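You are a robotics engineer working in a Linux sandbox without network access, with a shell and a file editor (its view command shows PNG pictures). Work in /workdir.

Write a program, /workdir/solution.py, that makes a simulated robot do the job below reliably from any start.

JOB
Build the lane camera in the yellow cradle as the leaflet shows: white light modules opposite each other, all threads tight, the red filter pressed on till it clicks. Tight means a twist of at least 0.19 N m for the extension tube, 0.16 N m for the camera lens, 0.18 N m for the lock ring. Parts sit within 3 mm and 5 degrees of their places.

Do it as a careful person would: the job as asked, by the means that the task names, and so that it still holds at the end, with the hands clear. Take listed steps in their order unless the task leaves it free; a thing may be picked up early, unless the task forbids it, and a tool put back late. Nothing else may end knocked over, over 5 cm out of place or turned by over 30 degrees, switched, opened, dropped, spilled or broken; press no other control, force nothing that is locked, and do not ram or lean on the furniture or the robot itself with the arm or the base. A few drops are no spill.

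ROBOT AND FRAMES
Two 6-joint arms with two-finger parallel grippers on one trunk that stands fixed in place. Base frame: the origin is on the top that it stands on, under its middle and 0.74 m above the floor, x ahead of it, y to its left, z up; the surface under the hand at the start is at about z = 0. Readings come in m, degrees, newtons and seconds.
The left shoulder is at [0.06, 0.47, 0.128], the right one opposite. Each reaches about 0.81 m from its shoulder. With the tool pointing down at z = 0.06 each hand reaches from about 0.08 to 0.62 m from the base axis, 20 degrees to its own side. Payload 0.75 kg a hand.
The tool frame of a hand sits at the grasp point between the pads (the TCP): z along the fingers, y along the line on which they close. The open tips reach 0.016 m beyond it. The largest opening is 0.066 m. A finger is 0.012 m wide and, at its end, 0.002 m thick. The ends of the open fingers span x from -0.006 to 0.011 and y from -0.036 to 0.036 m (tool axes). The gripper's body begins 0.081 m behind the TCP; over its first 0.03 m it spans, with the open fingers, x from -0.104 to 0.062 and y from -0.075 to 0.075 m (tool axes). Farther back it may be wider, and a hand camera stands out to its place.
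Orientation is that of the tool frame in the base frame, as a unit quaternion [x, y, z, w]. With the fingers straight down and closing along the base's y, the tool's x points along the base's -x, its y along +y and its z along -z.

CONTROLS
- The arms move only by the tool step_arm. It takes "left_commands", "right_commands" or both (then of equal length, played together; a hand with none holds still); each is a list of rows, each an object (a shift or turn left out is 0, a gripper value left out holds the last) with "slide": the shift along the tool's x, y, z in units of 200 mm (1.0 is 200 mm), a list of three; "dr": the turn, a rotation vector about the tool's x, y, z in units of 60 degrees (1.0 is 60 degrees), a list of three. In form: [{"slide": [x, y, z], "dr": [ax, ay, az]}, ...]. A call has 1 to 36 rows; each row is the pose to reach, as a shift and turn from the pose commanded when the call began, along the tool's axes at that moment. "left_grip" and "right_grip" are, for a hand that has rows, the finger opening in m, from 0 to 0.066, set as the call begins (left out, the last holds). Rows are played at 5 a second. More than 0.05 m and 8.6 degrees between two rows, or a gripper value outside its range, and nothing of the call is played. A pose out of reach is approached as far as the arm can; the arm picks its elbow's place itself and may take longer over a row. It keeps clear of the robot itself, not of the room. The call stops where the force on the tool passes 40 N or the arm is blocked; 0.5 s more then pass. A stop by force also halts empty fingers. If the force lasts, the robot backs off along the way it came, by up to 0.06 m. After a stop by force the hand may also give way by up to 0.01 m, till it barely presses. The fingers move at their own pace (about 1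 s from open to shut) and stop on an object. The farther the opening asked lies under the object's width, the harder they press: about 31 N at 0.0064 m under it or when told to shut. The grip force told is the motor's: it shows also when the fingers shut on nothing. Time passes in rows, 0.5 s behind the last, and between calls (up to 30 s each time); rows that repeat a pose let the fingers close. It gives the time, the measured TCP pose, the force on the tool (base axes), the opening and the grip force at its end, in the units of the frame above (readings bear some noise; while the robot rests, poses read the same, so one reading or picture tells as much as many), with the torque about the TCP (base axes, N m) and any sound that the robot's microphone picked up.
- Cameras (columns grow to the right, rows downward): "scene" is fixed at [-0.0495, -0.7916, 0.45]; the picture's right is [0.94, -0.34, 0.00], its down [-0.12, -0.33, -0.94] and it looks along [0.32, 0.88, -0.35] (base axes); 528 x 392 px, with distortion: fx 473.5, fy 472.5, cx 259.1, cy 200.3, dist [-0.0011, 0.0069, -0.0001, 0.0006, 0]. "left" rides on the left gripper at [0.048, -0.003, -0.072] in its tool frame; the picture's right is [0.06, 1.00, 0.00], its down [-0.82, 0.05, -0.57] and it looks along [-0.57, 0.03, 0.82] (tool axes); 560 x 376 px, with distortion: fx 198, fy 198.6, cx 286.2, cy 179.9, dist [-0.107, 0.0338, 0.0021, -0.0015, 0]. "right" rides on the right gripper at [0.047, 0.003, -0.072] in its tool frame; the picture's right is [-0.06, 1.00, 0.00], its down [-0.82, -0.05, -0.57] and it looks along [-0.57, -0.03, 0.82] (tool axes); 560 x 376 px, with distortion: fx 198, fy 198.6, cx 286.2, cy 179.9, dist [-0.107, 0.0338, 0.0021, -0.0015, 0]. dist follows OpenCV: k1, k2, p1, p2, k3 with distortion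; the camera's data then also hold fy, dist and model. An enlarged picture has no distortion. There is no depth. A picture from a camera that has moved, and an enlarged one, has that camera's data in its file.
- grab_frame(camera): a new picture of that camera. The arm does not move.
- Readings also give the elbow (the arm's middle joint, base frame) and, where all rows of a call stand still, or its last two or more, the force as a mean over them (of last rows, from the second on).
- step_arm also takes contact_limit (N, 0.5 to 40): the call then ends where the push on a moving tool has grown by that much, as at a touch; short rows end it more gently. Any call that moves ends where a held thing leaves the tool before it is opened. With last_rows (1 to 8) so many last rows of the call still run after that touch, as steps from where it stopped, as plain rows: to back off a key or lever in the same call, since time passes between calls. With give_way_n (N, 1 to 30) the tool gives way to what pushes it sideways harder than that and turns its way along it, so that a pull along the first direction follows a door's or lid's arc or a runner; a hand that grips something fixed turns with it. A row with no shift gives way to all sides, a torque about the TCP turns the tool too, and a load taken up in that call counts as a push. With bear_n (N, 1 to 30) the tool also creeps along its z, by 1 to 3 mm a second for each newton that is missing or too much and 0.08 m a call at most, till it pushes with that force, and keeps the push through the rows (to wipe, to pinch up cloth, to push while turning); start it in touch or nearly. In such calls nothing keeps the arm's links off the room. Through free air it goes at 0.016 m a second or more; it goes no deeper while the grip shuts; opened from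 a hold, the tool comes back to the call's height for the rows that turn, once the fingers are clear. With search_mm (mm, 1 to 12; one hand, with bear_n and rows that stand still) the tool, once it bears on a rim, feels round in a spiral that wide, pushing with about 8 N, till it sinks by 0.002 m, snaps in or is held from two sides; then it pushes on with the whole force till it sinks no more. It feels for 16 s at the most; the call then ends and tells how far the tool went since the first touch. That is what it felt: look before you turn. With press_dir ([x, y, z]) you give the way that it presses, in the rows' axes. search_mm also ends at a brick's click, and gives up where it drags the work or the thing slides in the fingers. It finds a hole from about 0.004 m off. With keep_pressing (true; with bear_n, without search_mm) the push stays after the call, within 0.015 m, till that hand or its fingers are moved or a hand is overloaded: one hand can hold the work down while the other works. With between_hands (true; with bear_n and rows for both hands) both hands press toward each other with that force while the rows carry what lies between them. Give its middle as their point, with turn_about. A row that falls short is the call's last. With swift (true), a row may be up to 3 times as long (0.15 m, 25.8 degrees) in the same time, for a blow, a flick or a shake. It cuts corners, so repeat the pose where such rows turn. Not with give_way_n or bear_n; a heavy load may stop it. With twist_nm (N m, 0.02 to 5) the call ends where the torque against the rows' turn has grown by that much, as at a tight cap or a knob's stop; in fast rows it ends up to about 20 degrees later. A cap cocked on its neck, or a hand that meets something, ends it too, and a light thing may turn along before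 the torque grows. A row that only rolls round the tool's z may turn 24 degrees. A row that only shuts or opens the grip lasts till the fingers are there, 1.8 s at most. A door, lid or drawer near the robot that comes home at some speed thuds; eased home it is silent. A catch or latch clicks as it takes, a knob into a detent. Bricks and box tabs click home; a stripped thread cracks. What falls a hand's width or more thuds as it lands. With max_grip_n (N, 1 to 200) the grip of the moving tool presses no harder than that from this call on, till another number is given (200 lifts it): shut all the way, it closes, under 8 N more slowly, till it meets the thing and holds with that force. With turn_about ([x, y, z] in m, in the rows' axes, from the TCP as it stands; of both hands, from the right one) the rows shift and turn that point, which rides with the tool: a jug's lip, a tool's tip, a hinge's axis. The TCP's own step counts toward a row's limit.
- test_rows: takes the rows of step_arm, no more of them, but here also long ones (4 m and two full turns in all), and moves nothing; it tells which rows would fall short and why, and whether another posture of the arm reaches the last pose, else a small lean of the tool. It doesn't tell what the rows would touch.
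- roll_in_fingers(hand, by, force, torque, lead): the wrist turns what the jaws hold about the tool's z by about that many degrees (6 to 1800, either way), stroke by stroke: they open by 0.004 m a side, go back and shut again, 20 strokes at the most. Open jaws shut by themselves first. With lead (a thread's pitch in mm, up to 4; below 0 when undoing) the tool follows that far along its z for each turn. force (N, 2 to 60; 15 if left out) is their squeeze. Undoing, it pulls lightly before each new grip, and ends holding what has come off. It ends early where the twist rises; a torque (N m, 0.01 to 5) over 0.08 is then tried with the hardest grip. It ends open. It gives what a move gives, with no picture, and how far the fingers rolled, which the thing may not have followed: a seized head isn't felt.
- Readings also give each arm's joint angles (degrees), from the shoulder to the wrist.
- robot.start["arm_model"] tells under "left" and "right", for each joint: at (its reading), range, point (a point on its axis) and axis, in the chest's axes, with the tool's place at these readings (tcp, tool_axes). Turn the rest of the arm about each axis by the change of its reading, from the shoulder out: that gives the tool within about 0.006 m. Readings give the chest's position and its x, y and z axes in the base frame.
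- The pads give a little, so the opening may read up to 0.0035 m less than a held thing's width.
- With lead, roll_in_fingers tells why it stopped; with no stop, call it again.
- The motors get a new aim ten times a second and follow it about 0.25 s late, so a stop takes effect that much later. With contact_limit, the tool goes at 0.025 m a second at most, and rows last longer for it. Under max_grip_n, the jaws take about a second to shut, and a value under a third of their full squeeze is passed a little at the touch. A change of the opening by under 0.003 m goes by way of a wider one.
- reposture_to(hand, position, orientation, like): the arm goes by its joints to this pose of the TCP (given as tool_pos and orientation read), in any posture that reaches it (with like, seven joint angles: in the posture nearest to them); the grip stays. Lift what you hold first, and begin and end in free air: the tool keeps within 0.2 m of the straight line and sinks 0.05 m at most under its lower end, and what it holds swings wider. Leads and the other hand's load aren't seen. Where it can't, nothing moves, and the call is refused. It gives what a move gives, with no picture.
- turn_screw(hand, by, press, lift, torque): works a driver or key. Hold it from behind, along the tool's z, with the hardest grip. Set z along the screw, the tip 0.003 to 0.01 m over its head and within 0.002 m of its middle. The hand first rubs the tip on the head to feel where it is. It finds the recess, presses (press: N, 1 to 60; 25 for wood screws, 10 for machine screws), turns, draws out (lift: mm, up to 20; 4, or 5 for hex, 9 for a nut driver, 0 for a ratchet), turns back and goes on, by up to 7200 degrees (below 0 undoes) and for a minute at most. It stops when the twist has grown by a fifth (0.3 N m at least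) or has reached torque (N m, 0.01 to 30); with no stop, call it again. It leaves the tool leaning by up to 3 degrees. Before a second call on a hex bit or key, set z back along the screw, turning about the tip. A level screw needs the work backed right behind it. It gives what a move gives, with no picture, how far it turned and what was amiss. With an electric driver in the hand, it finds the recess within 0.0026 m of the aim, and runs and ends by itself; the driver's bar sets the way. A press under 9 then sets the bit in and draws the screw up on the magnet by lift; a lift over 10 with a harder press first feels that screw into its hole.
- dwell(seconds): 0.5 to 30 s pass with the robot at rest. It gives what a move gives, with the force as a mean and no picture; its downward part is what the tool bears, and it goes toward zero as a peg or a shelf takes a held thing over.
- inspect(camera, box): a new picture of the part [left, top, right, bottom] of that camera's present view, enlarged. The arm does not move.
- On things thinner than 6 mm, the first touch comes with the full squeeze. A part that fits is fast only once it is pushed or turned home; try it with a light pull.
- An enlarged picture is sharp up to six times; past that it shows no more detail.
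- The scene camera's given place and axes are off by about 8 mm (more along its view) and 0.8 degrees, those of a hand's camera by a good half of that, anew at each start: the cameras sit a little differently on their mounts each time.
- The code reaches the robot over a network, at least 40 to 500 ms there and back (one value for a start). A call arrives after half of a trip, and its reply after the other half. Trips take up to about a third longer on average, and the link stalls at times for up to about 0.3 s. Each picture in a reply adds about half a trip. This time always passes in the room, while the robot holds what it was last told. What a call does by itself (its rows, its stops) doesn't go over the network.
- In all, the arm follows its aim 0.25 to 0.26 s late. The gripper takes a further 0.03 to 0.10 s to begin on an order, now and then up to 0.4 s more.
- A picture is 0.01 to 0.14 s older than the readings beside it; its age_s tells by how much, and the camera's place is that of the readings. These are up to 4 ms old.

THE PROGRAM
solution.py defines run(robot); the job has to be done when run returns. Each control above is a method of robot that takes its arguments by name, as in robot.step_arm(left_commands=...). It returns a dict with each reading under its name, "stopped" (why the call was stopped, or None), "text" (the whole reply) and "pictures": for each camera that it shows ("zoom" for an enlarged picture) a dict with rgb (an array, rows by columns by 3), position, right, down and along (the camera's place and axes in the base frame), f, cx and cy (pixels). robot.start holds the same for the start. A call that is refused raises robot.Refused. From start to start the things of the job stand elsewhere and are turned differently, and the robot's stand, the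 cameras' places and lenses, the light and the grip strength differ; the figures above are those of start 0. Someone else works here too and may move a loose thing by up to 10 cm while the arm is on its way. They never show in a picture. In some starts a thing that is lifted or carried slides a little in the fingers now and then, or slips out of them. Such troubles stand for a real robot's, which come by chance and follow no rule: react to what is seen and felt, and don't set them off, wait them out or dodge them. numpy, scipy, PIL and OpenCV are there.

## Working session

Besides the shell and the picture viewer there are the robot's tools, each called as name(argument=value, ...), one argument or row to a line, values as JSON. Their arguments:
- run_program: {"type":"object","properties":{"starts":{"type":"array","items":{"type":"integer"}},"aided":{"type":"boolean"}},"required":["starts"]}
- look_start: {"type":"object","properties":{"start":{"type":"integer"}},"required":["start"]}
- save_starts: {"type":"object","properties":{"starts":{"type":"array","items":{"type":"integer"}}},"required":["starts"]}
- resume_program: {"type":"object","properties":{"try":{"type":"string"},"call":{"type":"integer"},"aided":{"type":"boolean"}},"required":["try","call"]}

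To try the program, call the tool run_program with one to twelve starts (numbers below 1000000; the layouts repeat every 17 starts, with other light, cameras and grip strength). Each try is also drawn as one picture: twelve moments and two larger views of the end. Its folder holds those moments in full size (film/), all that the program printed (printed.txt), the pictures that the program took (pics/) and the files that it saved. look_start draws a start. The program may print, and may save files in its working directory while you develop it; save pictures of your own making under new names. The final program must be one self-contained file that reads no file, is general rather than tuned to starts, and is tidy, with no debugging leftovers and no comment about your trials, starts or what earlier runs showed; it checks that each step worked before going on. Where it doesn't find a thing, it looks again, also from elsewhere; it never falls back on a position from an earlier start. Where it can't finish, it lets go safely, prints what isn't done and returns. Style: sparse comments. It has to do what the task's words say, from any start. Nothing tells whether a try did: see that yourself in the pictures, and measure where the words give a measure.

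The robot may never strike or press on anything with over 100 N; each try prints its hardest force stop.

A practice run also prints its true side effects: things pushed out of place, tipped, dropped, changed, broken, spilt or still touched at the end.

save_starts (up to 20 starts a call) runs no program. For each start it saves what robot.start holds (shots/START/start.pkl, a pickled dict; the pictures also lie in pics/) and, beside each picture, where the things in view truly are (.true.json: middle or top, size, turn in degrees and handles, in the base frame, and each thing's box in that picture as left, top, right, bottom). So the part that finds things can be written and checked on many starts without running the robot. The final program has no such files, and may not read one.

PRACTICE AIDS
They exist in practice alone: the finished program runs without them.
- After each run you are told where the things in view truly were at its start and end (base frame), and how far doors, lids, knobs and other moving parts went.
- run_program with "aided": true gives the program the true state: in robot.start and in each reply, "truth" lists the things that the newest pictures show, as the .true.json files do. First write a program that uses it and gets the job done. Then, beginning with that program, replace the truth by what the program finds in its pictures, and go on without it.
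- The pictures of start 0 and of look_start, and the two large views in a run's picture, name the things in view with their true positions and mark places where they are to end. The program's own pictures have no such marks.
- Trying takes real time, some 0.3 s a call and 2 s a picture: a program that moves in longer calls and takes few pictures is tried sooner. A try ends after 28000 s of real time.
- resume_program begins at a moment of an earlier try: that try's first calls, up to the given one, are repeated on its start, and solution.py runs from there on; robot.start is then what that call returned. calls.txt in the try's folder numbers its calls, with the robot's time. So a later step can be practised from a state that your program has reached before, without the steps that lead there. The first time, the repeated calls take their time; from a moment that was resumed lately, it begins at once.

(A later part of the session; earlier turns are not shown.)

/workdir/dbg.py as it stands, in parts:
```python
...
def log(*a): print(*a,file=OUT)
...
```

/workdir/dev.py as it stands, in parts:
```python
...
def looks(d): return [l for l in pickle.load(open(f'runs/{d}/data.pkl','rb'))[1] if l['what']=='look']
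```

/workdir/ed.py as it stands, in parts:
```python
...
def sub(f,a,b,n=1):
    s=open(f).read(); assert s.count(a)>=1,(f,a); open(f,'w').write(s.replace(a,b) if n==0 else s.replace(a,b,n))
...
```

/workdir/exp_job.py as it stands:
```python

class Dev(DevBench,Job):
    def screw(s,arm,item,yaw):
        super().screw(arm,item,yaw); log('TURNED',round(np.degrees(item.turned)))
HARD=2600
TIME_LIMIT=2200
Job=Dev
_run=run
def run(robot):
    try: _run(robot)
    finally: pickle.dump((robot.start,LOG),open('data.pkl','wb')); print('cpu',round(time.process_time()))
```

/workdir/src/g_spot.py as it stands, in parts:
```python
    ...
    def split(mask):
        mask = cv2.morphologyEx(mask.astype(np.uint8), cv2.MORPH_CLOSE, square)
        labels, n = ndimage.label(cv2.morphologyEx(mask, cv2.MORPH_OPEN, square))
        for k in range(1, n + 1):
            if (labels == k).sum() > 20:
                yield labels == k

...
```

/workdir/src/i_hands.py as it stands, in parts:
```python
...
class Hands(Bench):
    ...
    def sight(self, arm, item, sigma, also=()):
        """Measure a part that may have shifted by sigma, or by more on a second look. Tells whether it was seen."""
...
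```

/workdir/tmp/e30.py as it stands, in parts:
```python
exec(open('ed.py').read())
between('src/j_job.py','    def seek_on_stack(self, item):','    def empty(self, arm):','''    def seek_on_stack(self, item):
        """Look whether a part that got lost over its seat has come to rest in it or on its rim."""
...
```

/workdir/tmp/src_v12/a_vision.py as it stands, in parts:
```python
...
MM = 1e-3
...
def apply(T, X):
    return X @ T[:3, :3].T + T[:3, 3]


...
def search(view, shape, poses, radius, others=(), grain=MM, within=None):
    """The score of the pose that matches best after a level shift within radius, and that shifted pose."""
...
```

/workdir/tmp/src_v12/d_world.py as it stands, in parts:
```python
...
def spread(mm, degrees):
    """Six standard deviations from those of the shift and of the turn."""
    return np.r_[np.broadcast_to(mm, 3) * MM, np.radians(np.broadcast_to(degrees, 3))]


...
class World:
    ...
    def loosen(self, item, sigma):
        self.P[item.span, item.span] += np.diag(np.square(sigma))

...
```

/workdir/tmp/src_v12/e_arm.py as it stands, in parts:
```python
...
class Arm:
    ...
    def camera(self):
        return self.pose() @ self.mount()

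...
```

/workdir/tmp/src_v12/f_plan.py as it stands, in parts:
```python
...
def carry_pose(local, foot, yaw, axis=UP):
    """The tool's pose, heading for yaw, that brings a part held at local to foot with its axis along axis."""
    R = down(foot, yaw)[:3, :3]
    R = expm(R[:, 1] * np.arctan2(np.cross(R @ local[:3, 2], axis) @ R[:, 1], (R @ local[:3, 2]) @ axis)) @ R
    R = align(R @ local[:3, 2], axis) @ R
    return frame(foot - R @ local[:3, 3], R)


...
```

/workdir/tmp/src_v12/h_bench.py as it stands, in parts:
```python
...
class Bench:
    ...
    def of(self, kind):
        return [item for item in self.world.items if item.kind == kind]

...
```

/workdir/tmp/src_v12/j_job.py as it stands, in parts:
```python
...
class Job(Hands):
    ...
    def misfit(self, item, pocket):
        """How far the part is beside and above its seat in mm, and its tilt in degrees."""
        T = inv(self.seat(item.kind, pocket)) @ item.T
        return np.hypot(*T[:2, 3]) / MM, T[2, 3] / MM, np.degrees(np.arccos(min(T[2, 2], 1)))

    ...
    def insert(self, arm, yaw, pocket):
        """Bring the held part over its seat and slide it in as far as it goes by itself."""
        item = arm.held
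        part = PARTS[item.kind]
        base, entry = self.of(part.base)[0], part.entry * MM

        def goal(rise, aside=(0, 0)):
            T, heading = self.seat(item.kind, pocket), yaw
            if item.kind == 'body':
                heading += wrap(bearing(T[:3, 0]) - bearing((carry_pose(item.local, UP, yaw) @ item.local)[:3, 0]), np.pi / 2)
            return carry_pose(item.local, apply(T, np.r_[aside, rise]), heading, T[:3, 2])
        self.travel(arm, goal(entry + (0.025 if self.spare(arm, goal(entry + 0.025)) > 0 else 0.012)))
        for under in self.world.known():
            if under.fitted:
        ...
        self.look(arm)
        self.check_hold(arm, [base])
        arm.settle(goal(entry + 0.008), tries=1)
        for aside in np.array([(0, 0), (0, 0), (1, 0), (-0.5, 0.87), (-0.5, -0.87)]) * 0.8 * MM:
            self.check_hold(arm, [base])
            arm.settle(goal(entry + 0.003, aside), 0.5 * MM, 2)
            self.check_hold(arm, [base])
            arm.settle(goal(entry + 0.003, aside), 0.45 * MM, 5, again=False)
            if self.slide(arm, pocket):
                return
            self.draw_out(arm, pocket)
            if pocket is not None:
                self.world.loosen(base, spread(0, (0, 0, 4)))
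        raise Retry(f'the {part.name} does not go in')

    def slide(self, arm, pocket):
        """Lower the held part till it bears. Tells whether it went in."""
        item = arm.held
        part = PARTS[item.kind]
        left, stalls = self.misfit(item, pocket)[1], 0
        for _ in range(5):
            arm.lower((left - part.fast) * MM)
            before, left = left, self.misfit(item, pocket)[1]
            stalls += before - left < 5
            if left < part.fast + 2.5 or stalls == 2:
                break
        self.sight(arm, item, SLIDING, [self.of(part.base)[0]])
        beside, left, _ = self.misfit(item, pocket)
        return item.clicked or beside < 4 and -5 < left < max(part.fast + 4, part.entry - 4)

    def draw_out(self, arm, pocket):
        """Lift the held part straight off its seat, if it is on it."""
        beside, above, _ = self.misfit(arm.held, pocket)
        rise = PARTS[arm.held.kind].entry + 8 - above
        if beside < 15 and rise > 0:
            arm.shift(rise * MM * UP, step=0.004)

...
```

View /workdir/tmp/a.png

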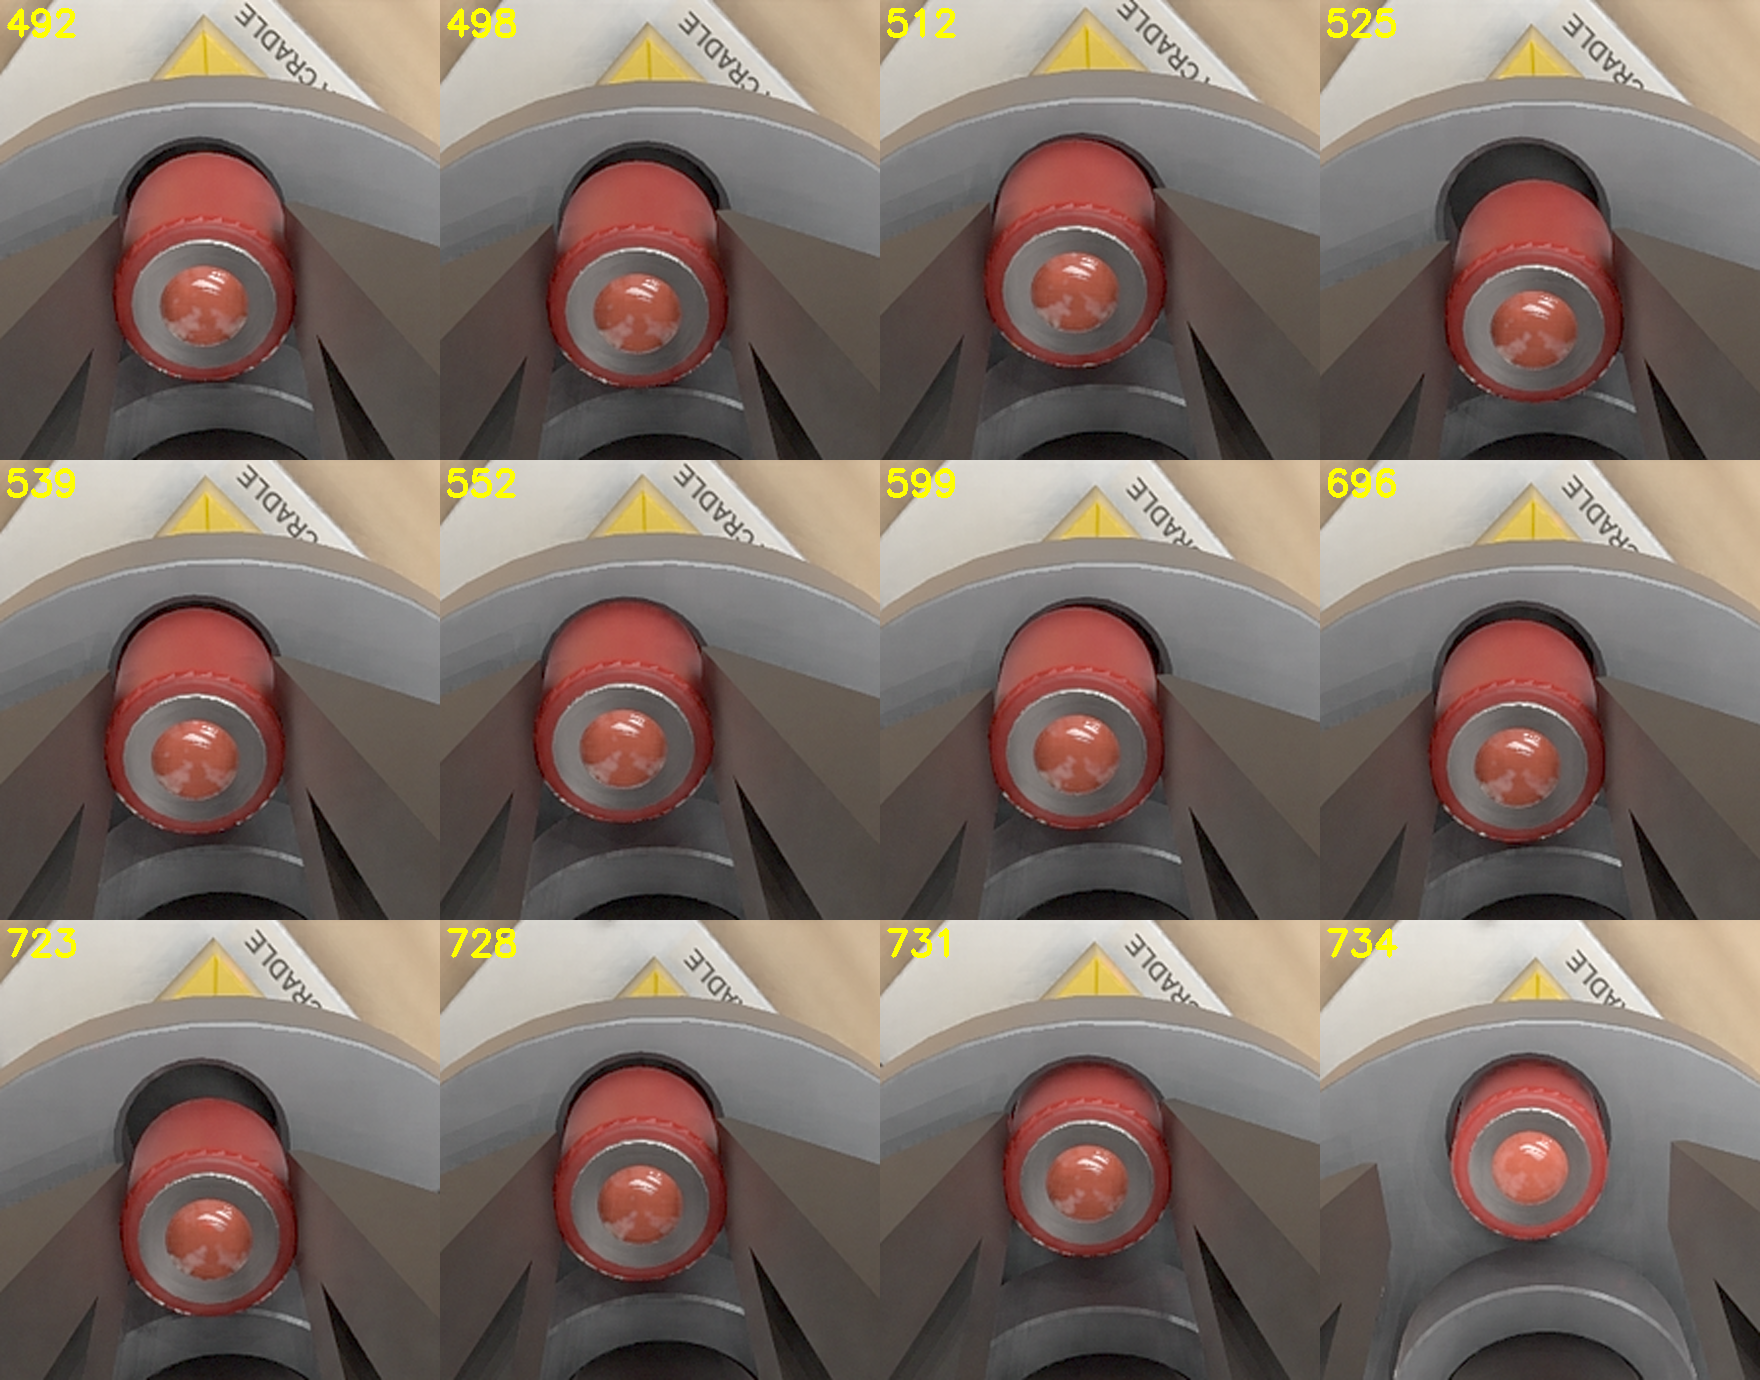

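```bash
cd /workdir && grep -n "slide\|insert" dbg.py exp_job.py | head; f=$(ls runs/023_*/log.txt | head -1); grep -n "insert\|slide\|misfit" $f | sed -n 1,30p | cut -c1-160; python3 - <<'E'
import glob,re,collections
cnt=collections.Counter()
for f in sorted(glob.glob('runs/02[0-7]_*/log.txt')):
    L=open(f).read().split('\n'); k=None
    for l in L:
        if 'slide' in l and l.startswith(('>','=',' ','!')) and 'c' not in l[:6]: cnt[l.strip()[:12]]+=1
print(cnt.most_common(10))
E
```

```text
dbg.py:92:for _n in('pick','set_down','put_aside','relocate','insert','screw','press','check_seat','seek','seek_on_stack','lay_ready','fit_part','finish'): _wrap(_n)
[]
```

```bash
cd /workdir && f=$(ls runs/025_*/log.txt | head -1); grep -n -A32 -m1 "insert" $f | cut -c1-190; python3 - <<'E'
import glob,re,collections
cnt=collections.defaultdict(collections.Counter)
for f in sorted(glob.glob('runs/02[0-7]_*/log.txt')):
    T=open(f).read()
    for seg in re.split(r'\n\W* insert\b',T)[1:]:
        seg=re.split(r'\n\W* (?:check_seat|screw|press|put_aside|pick|fit_part|seek)\b',seg)[0]
        m=re.search(r'look \d+ \w (\w+)',seg)
        kinds=re.findall(r'look \d+ \w (\w+)',seg)
        if not kinds: continue
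        k=collections.Counter(kinds).most_common(1)[0][0]
        n=len(re.findall(r'look \d+ \w '+k,seg))
        cnt[k][n]+=1
for k,c in cnt.items(): print(k,sorted(c.items()))
E
```

```text
red [(5, 1), (9, 1), (12, 1), (13, 1), (16, 1), (26, 1), (27, 1), (35, 1), (36, 1)]
white [(1, 1), (7, 1), (14, 1), (20, 2), (24, 5), (25, 1), (26, 1), (33, 1), (34, 1)]
cradle [(2, 3), (16, 1), (17, 1), (20, 1), (21, 1)]
housing [(1, 1), (2, 13), (4, 11), (14, 1)]
lens [(9, 1), (17, 1)]
body [(21, 1)]
```

```bash
cd /workdir && sed -n 60,100p dbg.py | cut -c1-200; f=runs/023_start122/log.txt; grep -n -A26 -m7 "insert" $f | tail -40 | cut -c1-190
```

```text
    def learn(s,arm,view,items=()):
        before={i:i.T if i.holder is not arm else i.local for i in items}
        met=super().learn(arm,view,items)
        s.n+=1; tag=s.tag
        log('  look',s.n,arm.side[0],'; '.join(f"{i.kind} {m:.2f}"+(f" {(diff(i.T if i.holder is not arm else i.local,before[i])*SC)[:5]}" if i in items else '') for i,m in met.items() if i in items o
        im=overlay(view,[(i.shape,i.T) for i in met]); cv2.imwrite(f'v{s.n:03d}.jpg',im[...,::-1])
        LOG.append(dict(what='look',n=s.n,tag=tag,side=arm.side,q=arm.q,view=pack(view),tool=arm.pose(),width=arm.width,items=[(s.world.items.index(i),i.kind,i.T,i.holder is arm,m) for i,m in met.item
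        return met
    def misfit(s,item,pocket):
        m=super().misfit(item,pocket)
        if m[0]<20: log('    misfit',np.array(m))
        return m
    def study(s,item):
        before=item.T[:3,2]; log(f't={s.robot.t:.0f} c{s.robot.calls} STUDY',item.kind); super().study(item); log('  studied',before*10,'->',item.T[:3,2]*10,item.p*1e3,s.true(item))
    def explore(s):
        super().explore(); s.draw_map(); log({k:round(float(v)*100,1) for k,v in s.world.sizes.items()})
        pickle.dump(([(i.kind,i.T,i.lost) for i in s.world.items],s.clutter.height),open('world.pkl','wb'))
    def draw_map(s):
        h=s.clutter.height; im=cv2.applyColorMap((np.sqrt(h/.285)*255).astype(np.uint8),cv2.COLORMAP_JET); im[h==0]=255; im=cv2.resize(im,None,fx=3,fy=3,interpolation=cv2.INTER_NEAREST)
        for i in s.world.known():
            for p in((i.points()-Clutter.CORNER)/Clutter.CELL+.5)*3: cv2.circle(im,(int(p[1]),int(p[0])),0,(0,0,0))
        cv2.imwrite('map.png',im[::-1,::-1])
    def dump(s): pickle.dump((s.robot.start,LOG),open('data.pkl','wb'))
def _wrap(name):
    def f(s,*a,**k):
        d=[f'{x.kind}{x.p*1e3}' if isinstance(x,Item) else x.side if isinstance(x,Arm) else f'{x.arm.side} cost{x.cost:.1f} {np.degrees(x.angles).round()}' if isinstance(x,Hold) else x if isinstance(x
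        log(f't={s.robot.t:.0f} c{s.robot.calls} {name.upper()}',*d)
        try: return getattr(super(DevBench,s),name)(*a,**k)
        except Exception as e:
            if not hasattr(e,'told'): e.told=1; log('!!!!',name,repr(e))
            raise
    setattr(DevBench,name,f)
for _n in('pick','set_down','put_aside','relocate','insert','screw','press','check_seat','seek','seek_on_stack','lay_ready','fit_part','finish'): _wrap(_n)
```

```bash
cd /workdir && f=runs/023_start122/log.txt; grep -A22 -m7 "INSERT" $f | tail -24 | cut -c1-190; python3 - <<'E'
import glob,re,collections
cnt=collections.defaultdict(collections.Counter); bad=[]
for f in sorted(glob.glob('runs/02[0-7]_*/log.txt')):
    T=open(f).read()
    for seg in re.split(r'\nt=\d+ c\d+ (?=[A-Z_]+\b)',T):
        if not seg.startswith('INSERT'): continue
        kinds=re.findall(r'look \d+ \w (\w+) [\d.]+ \[',seg)
        if not kinds: continue
        k=kinds[0]; n=len(re.findall(r'settle',seg))
        cnt[k][n]+=1
        if n>5: bad.append((f,k,n,seg))
for k,c in cnt.items(): print(k,sorted(c.items()))
for f,k,n,seg in bad[-4:]:
    print('=====',f,k,n); print('\n'.join(l[:150] for l in seg.split('\n') if 'misfit' in l or 'settle' in l or 'look' in l)[:2600])
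E
```

```text
body [(3, 36)]
tube [(3, 36)]
lens [(3, 35), (5, 1), (7, 1)]
housing [(3, 35), (5, 1)]
white [(2, 1), (3, 64), (5, 12), (7, 2), (11, 5)]
red [(2, 1), (3, 128), (5, 13), (6, 1), (7, 4), (11, 4)]
cover [(3, 18)]
ring [(3, 17), (5, 1)]
filter [(3, 18)]
===== runs/027_start238/log.txt white 7
  look 123 l cradle 0.79; housing 0.72; lens 0.35; white 0.68 
  look 124 l white 0.94 [-0.2  0.  -0.1  0.1 -0.9]; housing 0.77 [-0.1  0.2 -0.  -0.   0. ]; cradle 0.92; lens 0.35  TRUE [0.328, 0.068] z0.143 yaw21 
    settle x1 [-0.5  0.5 -2.3  0.2 -0.   0.1]
  look 125 l white 0.91 [ 0.1 -0.   0.   0.1  0.2]; housing 0.80 [ 0.   0.2 -0.   0.  -0. ]; cradle 0.91; lens 0.61  TRUE [0.328, 0.065] z0.127 yaw20 
    settle x2 [-0.5 -0.4 -0.9  0.   0.1 -0.1]
  look 126 l white 0.90 [-0.1  0.   0.4 -0.1  0. ]; housing 0.86 [-0.  0.  0.  0. -0.]; cradle 0.87; lens 0.56  TRUE [0.327, 0.066] z0.121 yaw20 tilt0
    settle x0 [-0.2 -0.4 -0.5  0.1  0.1 -0. ]
    misfit [ 7.2 14.4  0.1]
  look 127 l white 0.88 [-0.1  0.   0.5 -0.   0.4]; housing 0.89 [ 0.  -0.1 -0.   0.  -0. ]; cradle 0.94; lens 0.76  TRUE [0.324, 0.06] z0.125 yaw20 t
    settle x2 [ 0.5  0.   0.  -0.1 -0.1  0.3]
  look 128 l white 0.92 [ 0.2 -0.  -0.8  0.1 -0.5]; housing 0.85 [-0. -0. -0.  0. -0.]; cradle 0.88; lens 0.83  TRUE [0.327, 0.064] z0.12 yaw20 tilt1
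    settle x5 [0.3 0.2 0.8 0.1 0.1 0. ]
    misfit [ 0.4 10.9  0.1]
    misfit [0.8 9.1 0.3]
    misfit [1.5 8.3 0.4]
  look 129 l white 0.89 [-0.7  0.   0.7 -0.1 -0.9]; housing 0.81 [-0.  0. -0.  0.  0.]; cradle 0.87; lens 0.85  TRUE [0.327, 0.065] z0.117 yaw20 tilt0
    misfit [1.3 7.7 0.8]
    misfit [1.3 7.7 0.8]
  look 130 l white 0.91 [ 0.6 -0.  -0.7  0.1  0.9]; housing 0.84 [-0.  0. -0. -0. -0.]; cradle 0.94; lens 0.74  TRUE [0.327, 0.063] z0.129 yaw21 tilt0
    settle x2 [ 0.5  0.  -0.4 -0.  -0.2  0.1]
  look 131 l white 0.90 [-0.   0.  -0.1 -0.2 -0.2]; housing 0.84 [-0.  0. -0. -0. -0.]; cradle 0.87; lens 0.79  TRUE [0.326, 0.066] z0.12 yaw20 tilt0
    settle x1 [-0.4  0.2 -0.3 -0.1  0.1 -0. ]
    misfit [ 1.  12.   0.2]
    misfit [0.7 1.2 0.3]
  look 132 l white 0.88 [-1.2 -0.   0.9 -0.  -2. ]; housing 0.80 [-0.  0. -0. -0. -0.]; cradle 0.85; lens 0.89  TRUE [0.326, 0.065] z0.109 yaw20 tilt1
    misfit [0.8 0.5 1.8]
===== runs/027_start239/log.txt white 7
  look 117 l cradle 0.90; housing 0.63; lens 0.69; white 0.78 
  look 118 l white 0.94 [-0.   0.  -0.4  0.1 -0.7]; housing 0.69 [ 0.   0.2  0.   0.1 -0. ]; cradle 0.85; lens 0.74  TRUE [0.268, 0.07] z0.145 yaw53 t
    settle x1 [ 0.5  0.2 -1.  -0.1 -0.1 -0.1]
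  look 119 l white 0.95 [ 0.1  0.  -0.  -0.   0.1]; housing 0.78 [-0.   0.1  0.  -0.  -0. ]; cradle 0.92; lens 0.80  TRUE [0.263, 0.067] z0.125 yaw53 
    settle x2 [-0.  -0.2  0.3 -0.1 -0.2 -0.1]
  look 120 l white 0.95 [-0.   0.   0.1 -0.   0. ]; housing 0.76 [-0.1  0.   0.  -0.   0. ]; cradle 0.92; lens 0.81  TRUE [0.264, 0.068] z0.119 yaw53 
    settle x0 [-0.1  0.1  0.5 -0.1 -0.1 -0.1]
    misfit [7.5 8.5 0.7]
  look 121 l white 0.96 [-0.  -0.  -0.   0.  -0.2]; housing 0.82 [-0.  0.  0. -0.  0.]; cradle 0.90; lens 0.79  TRUE [0.265, 0.077] z0.125 yaw52 tilt1
    settle x2 [-1.5  1.1  0.   0.2 -0.2 -0.4]
  look 122 l white 0.94 [-0. -0.  0.  0. -0.]; housing 0.82 [-0.  0.  0. -0.  0.]; cradle 0.91; lens 0.82  TRUE [0.266, 0.067] z0.12 yaw53 tilt0
    settle x1 [ 0.   0.2  1.1 -0.   0.3  0.4]
    misfit [ 0.3 10.6  0.3]
    misfit [1.8 8.9 0.5]
    misfit [0.2 7.4 0.4]
  look 123 l white 0.94 [-0.8 -0.   0.5  0.1 -1.3]; housing 0.79 [-0.  0.  0.  0.  0.]; cradle 0.88; lens 0.78  TRUE [0.262, 0.068] z0.115 yaw52 tilt1
    misfit [0.7 6.9 1.1]
    misfit [0.7 6.9 1.1]
  look 124 l white 0.94 [ 0.8  0.  -0.5 -0.   1.4]; housing 0.81 [-0.   0.1 -0.  -0.   0. ]; cradle 0.90; lens 0.77  TRUE [0.262, 0.067] z0.129 yaw52 
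    settle x2 [ 1.8 -1.   0.5 -0.4  0.   0.4]
  look 125 l white 0.95 [-0.1  0.  -0.1 -0.1 -0.2]; housing 0.79 [-0.  0. -0.  0.  0.]; cradle 0.91; lens 0.77  TRUE [0.26, 0.07] z0.119 yaw52 tilt1
    settle x5 [-0.2  0.   0.1  0.1  0.1 -0. ]
    misfit [ 0.6 11.6  0.2]
    misfit [1.5 0.4 0.3]
  look 126 l white 0.93 [-0.7 -0.   0.6  0.  -1.2]; housing 0.72 [-0.1  0.   0.  -0.   0. ]; cradle 0.92; lens 0.80  TRUE [0.262, 0.07] z0.109 yaw52 t
    misfit [1.  0.  0.8]
===== runs/027_start239/log.txt red 7
  look 219 l cradle 0.84; housing 0.84; lens 0.71; red 0.89 
  look 220 l red 0.96 [-0.2  0.  -0.1  0.2 -0.3]; housing 0.85 [-0.1 -0.1 -0.   0.   0. ]; cradle 0.89; lens 0.73  TRUE [0.224, 0.054] z0.136 yaw21 ti
    settle x2 [-0.8 -0.1  0.9 -0.2  0.  -0.2]
  look 221 l red 0.95 [ 0.  -0.  -0.1  0.1 -0.2]; housing 0.85 [-0.1  0.1 -0.  -0.   0. ]; cradle 0.90; lens 0.86  TRUE [0.23, 0.052] z0.123 yaw21 til
    settle x2 [-0.   0.7 -0.8 -0.1 -0.3 -0.1]
  look 222 l red 0.94 [-0.1 -0.   0.1 -0.  -0.1]; housing 0.84 [-0.1  0.1 -0.   0.   0. ]; cradle 0.90; lens 0.89  TRUE [0.229, 0.052] z0.119 yaw21 ti
    settle x5 [ 0.1 -0.3  0.8  0.3  0.1  0.1]
    misfit [ 6.5 10.7  0.6]
  look 223 l red 0.93 [-0.1  0.  -0.   0.  -0.3]; housing 0.89 [-0.1  0.1 -0.   0.   0. ]; cradle 0.89; lens 0.75  TRUE [0.222, 0.057] z0.122 yaw21 ti
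    settle x2 [-0.4  0.5  0.4  0.1 -0.2 -0.2]
  look 224 l red 0.93 [ 0.1 -0.  -0.1  0.   0.1]; housing 0.86 [-0.   0.1 -0.   0.   0. ]; cradle 0.88; lens 0.94  TRUE [0.229, 0.052] z0.117 yaw21 ti
    settle x5 [ 0.3  0.5 -0.6  0.1  0.1  0.2]
    misfit [ 0.7 12.3  0.2]
    misfit [ 1.7 11.2  0.3]
    misfit [ 1.2 10.2  0.2]
  look 225 l red 0.93 [-0.1  0.   0.2 -0.1 -0.2]; housing 0.87 [-0.   0.1 -0.   0.   0. ]; cradle 0.88; lens 0.92  TRUE [0.228, 0.052] z0.117 yaw21 ti
    misfit [ 1.  10.1  0.4]
    misfit [ 1.  10.1  0.4]
  look 226 l red 0.96 [ 0.2 -0.  -0.1  0.1  0.5]; housing 0.82 [-0.  0. -0.  0.  0.]; cradle 0.88; lens 0.78  TRUE [0.228, 0.052] z0.127 yaw21 tilt1
    settle x2 [-0.8 -0.4  0.   0.4  0.3 -0.3]
  look 227 l red 0.95 [-0.  -0.  -0.1  0.1 -0.3]; housing 0.85 [-0.  0. -0.  0.  0.]; cradle 0.89; lens 0.86  TRUE [0.229, 0.053] z0.118 yaw21 tilt0
    settle x5 [-0.8  1.1 -0.9 -0.1  0.  -0.1]
    misfit [ 0.6 12.6  0.1]
    misfit [ 0.8 10.   0.3]
    misfit [1.4 3.2 0.4]
    misfit [0.5 1.9 0.5]
  look 228 l red 0.92 [-0.5  0.   0.4 -0.  -0.8]; housing 0.87 [-0.  0. -0.  0.  0.]; cradle 0.88; lens 0.93  TRUE [0.228, 0.053] z0.108 yaw21 tilt1
    misfit [0.1 1.5 0.4]
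===== runs/027_start250/log.txt red 7
  look 231 r cradle 0.86; housing 0.76; lens 0.69; red 0.84 
  look 232 r red 0.94 [-0.2  0.   0.2  0.1 -0.4]; housing 0.87 [-0.  -0.2 -0.   0.   0. ]; cradle 0.86; lens 0.73  TRUE [0.333, -0.002] z0.146 yaw-133
    settle x2 [ 0.1 -0.5 -1.1 -0.   0.3 -0.2]
  look 233 r red 0.93 [0.  0.  0.2 0.  0.2]; housing 0.85 [ 0. -0. -0.  0. -0.]; cradle 0.85; lens 0.80  TRUE [0.331, -0.001] z0.125 yaw-133 tilt0
    settle x2 [-0.2 -0.3  0.6 -0.3 -0.   0.1]
  look 234 r red 0.92 [-0.1  0.  -0.   0.  -0.2]; housing 0.88 [-0.  0. -0. -0. -0.]; cradle 0.89; lens 0.85  TRUE [0.331, -0.001] z0.118 yaw-133 tilt
    settle x0 [-0.2 -0.3  0.4 -0.5 -0.2  0.1]
    misfit [ 7.8 18.   0.9]
  look 235 r red 0.94 [-0.1 -0.   0.2  0.   0.1]; housing 0.89 [ 0.  -0.1 -0.   0.  -0. ]; cradle 0.87; lens 0.77  TRUE [0.335, -0.008] z0.125 yaw-133
    settle x2 [-0.1 -0.2  1.   0.3  0.3 -0.1]
  look 236 r red 0.92 [-0.2 -0.   0.1  0.  -0.3]; housing 0.85 [ 0.1 -0.1 -0.   0.  -0. ]; cradle 0.86; lens 0.85  TRUE [0.332, -0.002] z0.118 yaw-133
    settle x5 [ 0.7 -0.8  0.4  0.   0.  -0.1]
    misfit [ 1.1 11.3  0. ]
    misfit [ 0.  11.1  0. ]
    misfit [ 0.1 11.   0.9]
  look 237 r red 0.93 [ 0.1  0.   0.  -0.1  0.1]; housing 0.81 [ 0.  -0.1 -0.   0.  -0. ]; cradle 0.86; lens 0.83  TRUE [0.333, -0.001] z0.118 yaw-133
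    misfit [ 0.2 11.   0.8]
    misfit [ 0.2 11.   0.8]
  look 238 r red 0.95 [ 0.1  0.  -0.1 -0.1  0.2]; housing 0.85 [ 0. -0. -0. -0. -0.]; cradle 0.87; lens 0.80  TRUE [0.332, -0.002] z0.125 yaw-133 tilt
    settle x3 [ 0.8 -0.9  0.7  0.4  0.1 -0.2]
  look 239 r red 0.92 [-0.   0.  -0.2 -0.  -0.2]; housing 0.78 [-0. -0. -0.  0. -0.]; cradle 0.87; lens 0.82  TRUE [0.329, -0.003] z0.118 yaw-133 tilt
    settle x1 [ 0.1 -0.1  0.7  0.2  0.2 -0.2]
    misfit [ 0.8 11.   0.3]
    misfit [1.2 5.5 0.8]
    misfit [1.4 1.4 1. ]
  look 240 r red 0.91 [-0.3 -0.   0.4  0.  -0.5]; housing 0.88 [-0. -0. -0.  0.  0.]; cradle 0.86; lens 0.86  TRUE [0.33, -0.003] z0.108 yaw-133 tilt1
    misfit [1.4 0.9 1.3]
```

```bash
cd /workdir && python3 - <<'E'
import glob,re,collections,numpy as np
seated=collections.defaultdict(list); stalled=collections.defaultdict(list)
for f in sorted(glob.glob('runs/02[0-7]_*/log.txt')):
    T=open(f).read(); mine=[]
    for seg in re.split(r'\nt=\d+ c\d+ (?=[A-Z_]+\b)',T):
        if not seg.startswith('INSERT'): continue
        kinds=re.findall(r'look \d+ \w (\w+) [\d.]+ \[',seg)
        if not kinds: continue
        k=kinds[0].replace('white','red')
        L=[l for l in seg.split('\n') if 'misfit' in l or 'settle' in l or ' look' in l]
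        ends=[]
        for i,l in enumerate(L):
            if 'misfit' in l and i>1 and ' look' in L[i-1] and 'misfit' in L[i-2]:
                m=[float(x) for x in re.findall(r'-?[\d.]+',l)]
                z=re.search(r' z([\d.]+)',L[i-1]); ends.append((m[0],m[1],float(z.group(1)) if z else None))
        if not ends: continue
        if len(ends)>1 and k=='red': print(f[5:-8],ends)
        if '!!!!' not in seg: seated[k].append(ends[-1][1])
for k,v in seated.items(): print(k,len(v),np.round(np.percentile(v,[5,25,50,75,95]),1))
E
```

```text
020_start47 [(1.3, 9.3, 0.117), (0.6, 0.8, 0.108)]
025_start219 [(0.2, 9.6, 0.118), (0.8, -0.2, 0.108)]
025_start220 [(0.3, 9.6, 0.116), (0.9, 10.0, 0.116), (0.4, 1.2, 0.108)]
025_start221 [(0.5, 10.0, 0.117), (0.7, 1.7, 0.108)]
025_start229 [(2.6, 8.7, 0.116), (3.6, 4.2, 0.109)]
026_start249 [(0.9, 10.8, 0.116), (1.3, 4.2, 0.109)]
026_start249 [(1.9, 12.8, 0.117), (0.8, 10.3, 0.115), (1.8, 4.2, 0.109)]
026_start249 [(2.1, 12.0, 0.117), (2.4, 11.7, 0.116), (2.3, 13.2, 0.118), (0.5, 12.1, 0.117), (1.8, 4.0, 0.109)]
026_start249 [(2.1, 12.0, 0.117), (0.7, 11.8, 0.117), (2.0, 11.6, 0.116), (0.3, 12.1, 0.117), (1.7, 3.6, 0.108)]
026_start249 [(1.2, 13.0, 0.118), (1.4, 12.0, 0.117), (0.3, 10.1, 0.115), (1.7, 13.3, 0.118), (0.7, 3.0, 0.108)]
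026_start249 [(2.7, 12.8, 0.117), (1.6, 3.2, 0.108)]
026_start249 [(0.8, 13.7, 0.118), (2.0, 11.6, 0.117), (0.7, 12.1, 0.117), (2.4, 11.7, 0.117), (1.9, 3.7, 0.109)]
026_start250 [(0.8, 9.7, 0.118), (0.8, 10.0, 0.118), (0.8, 10.2, 0.118), (2.2, 10.4, 0.118), (1.3, 10.2, 0.118)]
026_start250 [(0.6, 10.4, 0.118), (2.6, 11.0, 0.118), (1.4, 10.6, 0.118), (2.0, 11.6, 0.119), (1.6, 10.4, 0.118)]
026_start250 [(0.4, 10.1, 0.118), (1.0, 10.6, 0.118), (0.3, 10.5, 0.118), (2.9, 10.4, 0.118), (1.3, 10.5, 0.118)]
026_start250 [(1.0, 10.3, 0.118), (0.9, 10.6, 0.118), (1.8, 10.7, 0.118), (0.4, 10.5, 0.118), (3.9, 10.9, 0.118)]
026_start250 [(0.7, 10.3, 0.118), (2.5, 11.6, 0.119), (0.9, 10.4, 0.118), (1.3, 10.6, 0.118), (2.5, 10.4, 0.118)]
027_start238 [(1.3, 7.7, 0.117), (0.8, 0.5, 0.109)]
027_start239 [(0.7, 6.9, 0.115), (1.0, 0.0, 0.109)]
027_start239 [(1.0, 10.1, 0.117), (0.1, 1.5, 0.108)]
027_start243 [(0.9, 13.5, 0.12), (0.1, 1.8, 0.108)]
027_start246 [(0.7, 9.5, 0.116), (0.7, 0.3, 0.108)]
027_start250 [(0.5, 9.6, 0.117), (1.2, 1.4, 0.108)]
027_start250 [(0.2, 11.0, 0.118), (1.4, 0.9, 0.108)]
body 36 [-0.4 -0.2  0.2  0.6  1.1]
tube 36 [2.5 2.8 3.  3.5 3.8]
lens 36 [3.1 3.9 4.2 5.  5.6]
housing 36 [-0.9 -0.1  0.3  0.6  1.3]
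red 181 [-0.9  0.   0.6  1.3  3. ]
cover 18 [-0.7 -0.5 -0.1  0.2  0.5]
ring 18 [2.8 3.1 3.4 3.6 3.7]
filter 18 [0.2 0.6 0.8 1.1 1.7]
```

```bash
cd /workdir && export OMP_NUM_THREADS=1 OPENBLAS_NUM_THREADS=1 && cat > e33.py <<'E'
exec(open('ed.py').read())
f='src/j_job.py'
sub(f,'''            return carry_pose(item.local, apply(T, np.r_[aside, rise]), heading, T[:3, 2])
''','''            sight = item.p - arm.camera()[:3, 3]
            return carry_pose(item.local, apply(T, np.r_[aside, rise]) + lower * MM * sight / sight[2], heading, T[:3, 2])
''')
sub(f,'''        base, entry = self.of(part.base)[0], part.entry * MM
''','''        base, entry, lower = self.of(part.base)[0], part.entry * MM, 0.0
''')
sub(f,'''            if self.slide(arm, pocket):
                return
            self.draw_out(arm, pocket)
            if pocket is not None:
                self.world.loosen(base, spread(0, (0, 0, 4)))
''','''            if self.slide(arm, pocket, np.clip(lower, 0, 1.5)):
                return
            if pocket is not None:
                # A touch on the rim tells how much lower, along the line of sight, the module is than it looks.
                over = self.misfit(item, pocket)[1] - part.entry
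                lower = 0.8 * over if abs(over) < 5.5 else 0.0
                self.world.loosen(base, spread(0, (0, 0, 4)))
            self.draw_out(arm, pocket)
''')
sub(f,'''    def slide(self, arm, pocket):
        """Lower the held part till it bears. Tells whether it went in."""''','''    def slide(self, arm, pocket, slack):
        """Lower the held part till it bears. Tells whether it went in, if it is slack mm lower than it looks."""''')
sub(f,'''-5 < left < max(part.fast + 4, part.entry - 4)''','''-5 < left < max(part.fast + 4, part.entry - 4) + slack''')
E
python3 e33.py && diff tmp/src_v12/j_job.py src/j_job.py; cat exp_job.py; sed -n 1,58p dbg.py | cut -c1-220; grep -n "def loosen" -A10 src/*.py
```

```text
98c98
<         base, entry = self.of(part.base)[0], part.entry * MM
---
>         base, entry, lower = self.of(part.base)[0], part.entry * MM, 0.0
104c104,105
<             return carry_pose(item.local, apply(T, np.r_[aside, rise]), heading, T[:3, 2])
---
>             sight = item.p - arm.camera()[:3, 3]
>             return carry_pose(item.local, apply(T, np.r_[aside, rise]) + lower * MM * sight / sight[2], heading, T[:3, 2])
119c120
<             if self.slide(arm, pocket):
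---
>             if self.slide(arm, pocket, np.clip(lower, 0, 1.5)):
121d121
<             self.draw_out(arm, pocket)
122a123,125
>                 # A touch on the rim tells how much lower, along the line of sight, the module is than it looks.
>                 over = self.misfit(item, pocket)[1] - part.entry
>                 lower = 0.8 * over if abs(over) < 5.5 else 0.0
123a127
>             self.draw_out(arm, pocket)
126,127c130,131
<     def slide(self, arm, pocket):
<         """Lower the held part till it bears. Tells whether it went in."""
---
>     def slide(self, arm, pocket, slack):
>         """Lower the held part till it bears. Tells whether it went in, if it is slack mm lower than it looks."""
139c143
<         return item.clicked or beside < 4 and -5 < left < max(part.fast + 4, part.entry - 4)
---
>         return item.clicked or beside < 4 and -5 < left < max(part.fast + 4, part.entry - 4) + slack

class Dev(DevBench,Job):
    def screw(s,arm,item,yaw):
        super().screw(arm,item,yaw); log('TURNED',round(np.degrees(item.turned)))
HARD=2600
TIME_LIMIT=2200
Job=Dev
_run=run
def run(robot):
    try: _run(robot)
    finally: pickle.dump((robot.start,LOG),open('data.pkl','wb')); print('cpu',round(time.process_time()))

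import pickle, os, time
SC=np.array([1e3,1e3,1e3,57.3,57.3,57.3]); np.set_printoptions(precision=1,suppress=True,linewidth=200)
NAMES={'camera body':'body','extension tube':'tube','camera lens':'lens','ring light housing':'housing','red light module':'red','white light module':'white','window cover':'cover','lock ring':'ring','red filter':'filter
LOG=[]; OUT=open('log.txt','w',buffering=1)
def log(*a): print(*a,file=OUT)
def overlay(view, items):
    im=view.rgb.copy()
    for i,(shape,T) in enumerate(items):
        X,uv,n,_=visible_edges(view,shape,T,items[:i]+items[i+1:])
        for q in uv*16: cv2.circle(im,(int(q[0]),int(q[1])),10,(0,255,0),-1,cv2.LINE_AA,4)
    return im
def pack(view): return dict(png=cv2.imencode('.png',view.rgb)[1],f=view.f,c=view.c,dist=view.dist,T=view.T.copy(),read=view.read,clear=np.packbits(view.clear),tool=view.tool,jaws=view.jaws)
class Spy:
    def __init__(s,robot): s.r=robot; s.start=robot.start; s.Refused=robot.Refused; s.truth={}; s.latest=[]; s.take(robot.start); s.pics=0; s.calls=0; s.t=0
    def take(s,r):
        if r.get('truth'): s.latest=r['truth']
        for t in r.get('truth') or []: s.truth[(t['name'],round(t['centre'][0],3),round(t['centre'][1],3))]=t
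        s.t=r.get('clock') or getattr(s,'t',0)
        return r
    def __getattr__(s,k):
        def f(**kw):
            s.pics+=k in('inspect','grab_frame'); s.calls+=1; assert s.calls<1500 and s.t<globals().get('HARD',2400),'budget'; r=s.take(getattr(s.r,k)(**kw))
            if k not in('inspect','grab_frame'):
                side='left' if 'left_commands' in kw or kw.get('hand')=='left' else 'right'
                snd=[l for l in r['text'].split('\n') if 'sound' in l or 'hear' in l or 'click' in l or 'thud' in l or 'crack' in l]
                o={a:b for a,b in kw.items() if 'commands' not in a}
                if r['stopped'] or snd or set(o)-{'left_grip','right_grip','max_grip_n'} or o.get(side+'_grip')==0:
                    log(f"    c{s.calls} t={s.t:.0f} {o} F={r[side+'_wrist_force']} Tz={r[side+'_torque'][2]} w={r[side+'_width']} g={r[side+'_gripper_force']} j6={r[side+'_joint angles'][6]}",(r['stopped'] or '')[:70],s
            return r
        return f
_identify=identify; CUR={}
def identify(view,masks,outline,S,others,floor,fallen):
    t=time.process_time(); r=_identify(view,masks,outline,S,others,floor,fallen)
    LOG.append(dict(what='id',n=CUR['n'],view=pack(view),outline=outline,S=S,others=[([k for k in SHAPES if SHAPES[k] is sh][0],T) for sh,T in others],wood=CUR['wood'],r=r,fallen=fallen,truth=CUR['spy'].latest))
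    if r[1]: log(f"   id {CUR['n']} at {outline.mean(0)[:2]*1e3} {np.linalg.norm(np.ptp(outline,axis=0))*1e3:.0f}: {r[1]} {r[0]:.2f} up={r[3][2,2]:.1f}")
    return r
_support=support
def support(view,shape,T,others):
    r=_support(view,shape,T,others); CUR.setdefault('sup',[]).append(r)
    if len(CUR['sup'])==10: log('   support',np.array(CUR['sup']).round()); CUR['k']=CUR.get('k',0)+1; cv2.imwrite(f"s{CUR['k']:03d}.jpg",view.rgb[...,::-1]); CUR['sup']=[]
    return r
_settle=Arm.settle
def settle(a,*x,**k):
    c=CUR['spy'].calls; e=_settle(a,*x,**k); log(f"    settle x{CUR['spy'].calls-c} {e*SC}"); return e
Arm.settle=settle
_ff=Arm.find_fingers
def ff(a,need): _ff(a,need); log('  fingers',a.side,a.calibrated,a.errors[12:18]*SC)
Arm.find_fingers=ff
class DevBench:
    n=0; tag=''
    def __init__(s,robot):
        super().__init__(Spy(robot)); CUR['spy']=s.robot; CUR['n']=0
    def examine(s,arm,outline):
        s.n+=1; CUR['n']=s.n; CUR['wood']=s.wood[arm]; super().examine(arm,outline)
    def true(s,i):
        T=[t for t in s.robot.latest if NAMES.get(t['name'])==i.kind]
        if not T: return ''
src/d_world.py:86:    def loosen(self, item, sigma):
src/d_world.py-87-        self.P[item.span, item.span] += np.diag(np.square(sigma))
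src/d_world.py-88-
src/d_world.py-89-    def correct(self, A, S, H, change):
src/d_world.py-90-        """Take in a fit that moved the quantity A x (covariance S) by change, with information H."""
src/d_world.py-91-        gain = self.P @ A.T
src/d_world.py-92-        dx = gain @ np.linalg.solve(S, change)
src/d_world.py-93-        self.P -= gain @ np.linalg.solve(np.eye(len(S)) + H @ S, H) @ gain.T
src/d_world.py-94-        self.P = (self.P + self.P.T) / 2
src/d_world.py-95-        for kind, d in zip(SHAPES, dx):
src/d_world.py-96-            self.sizes[kind] += d
```

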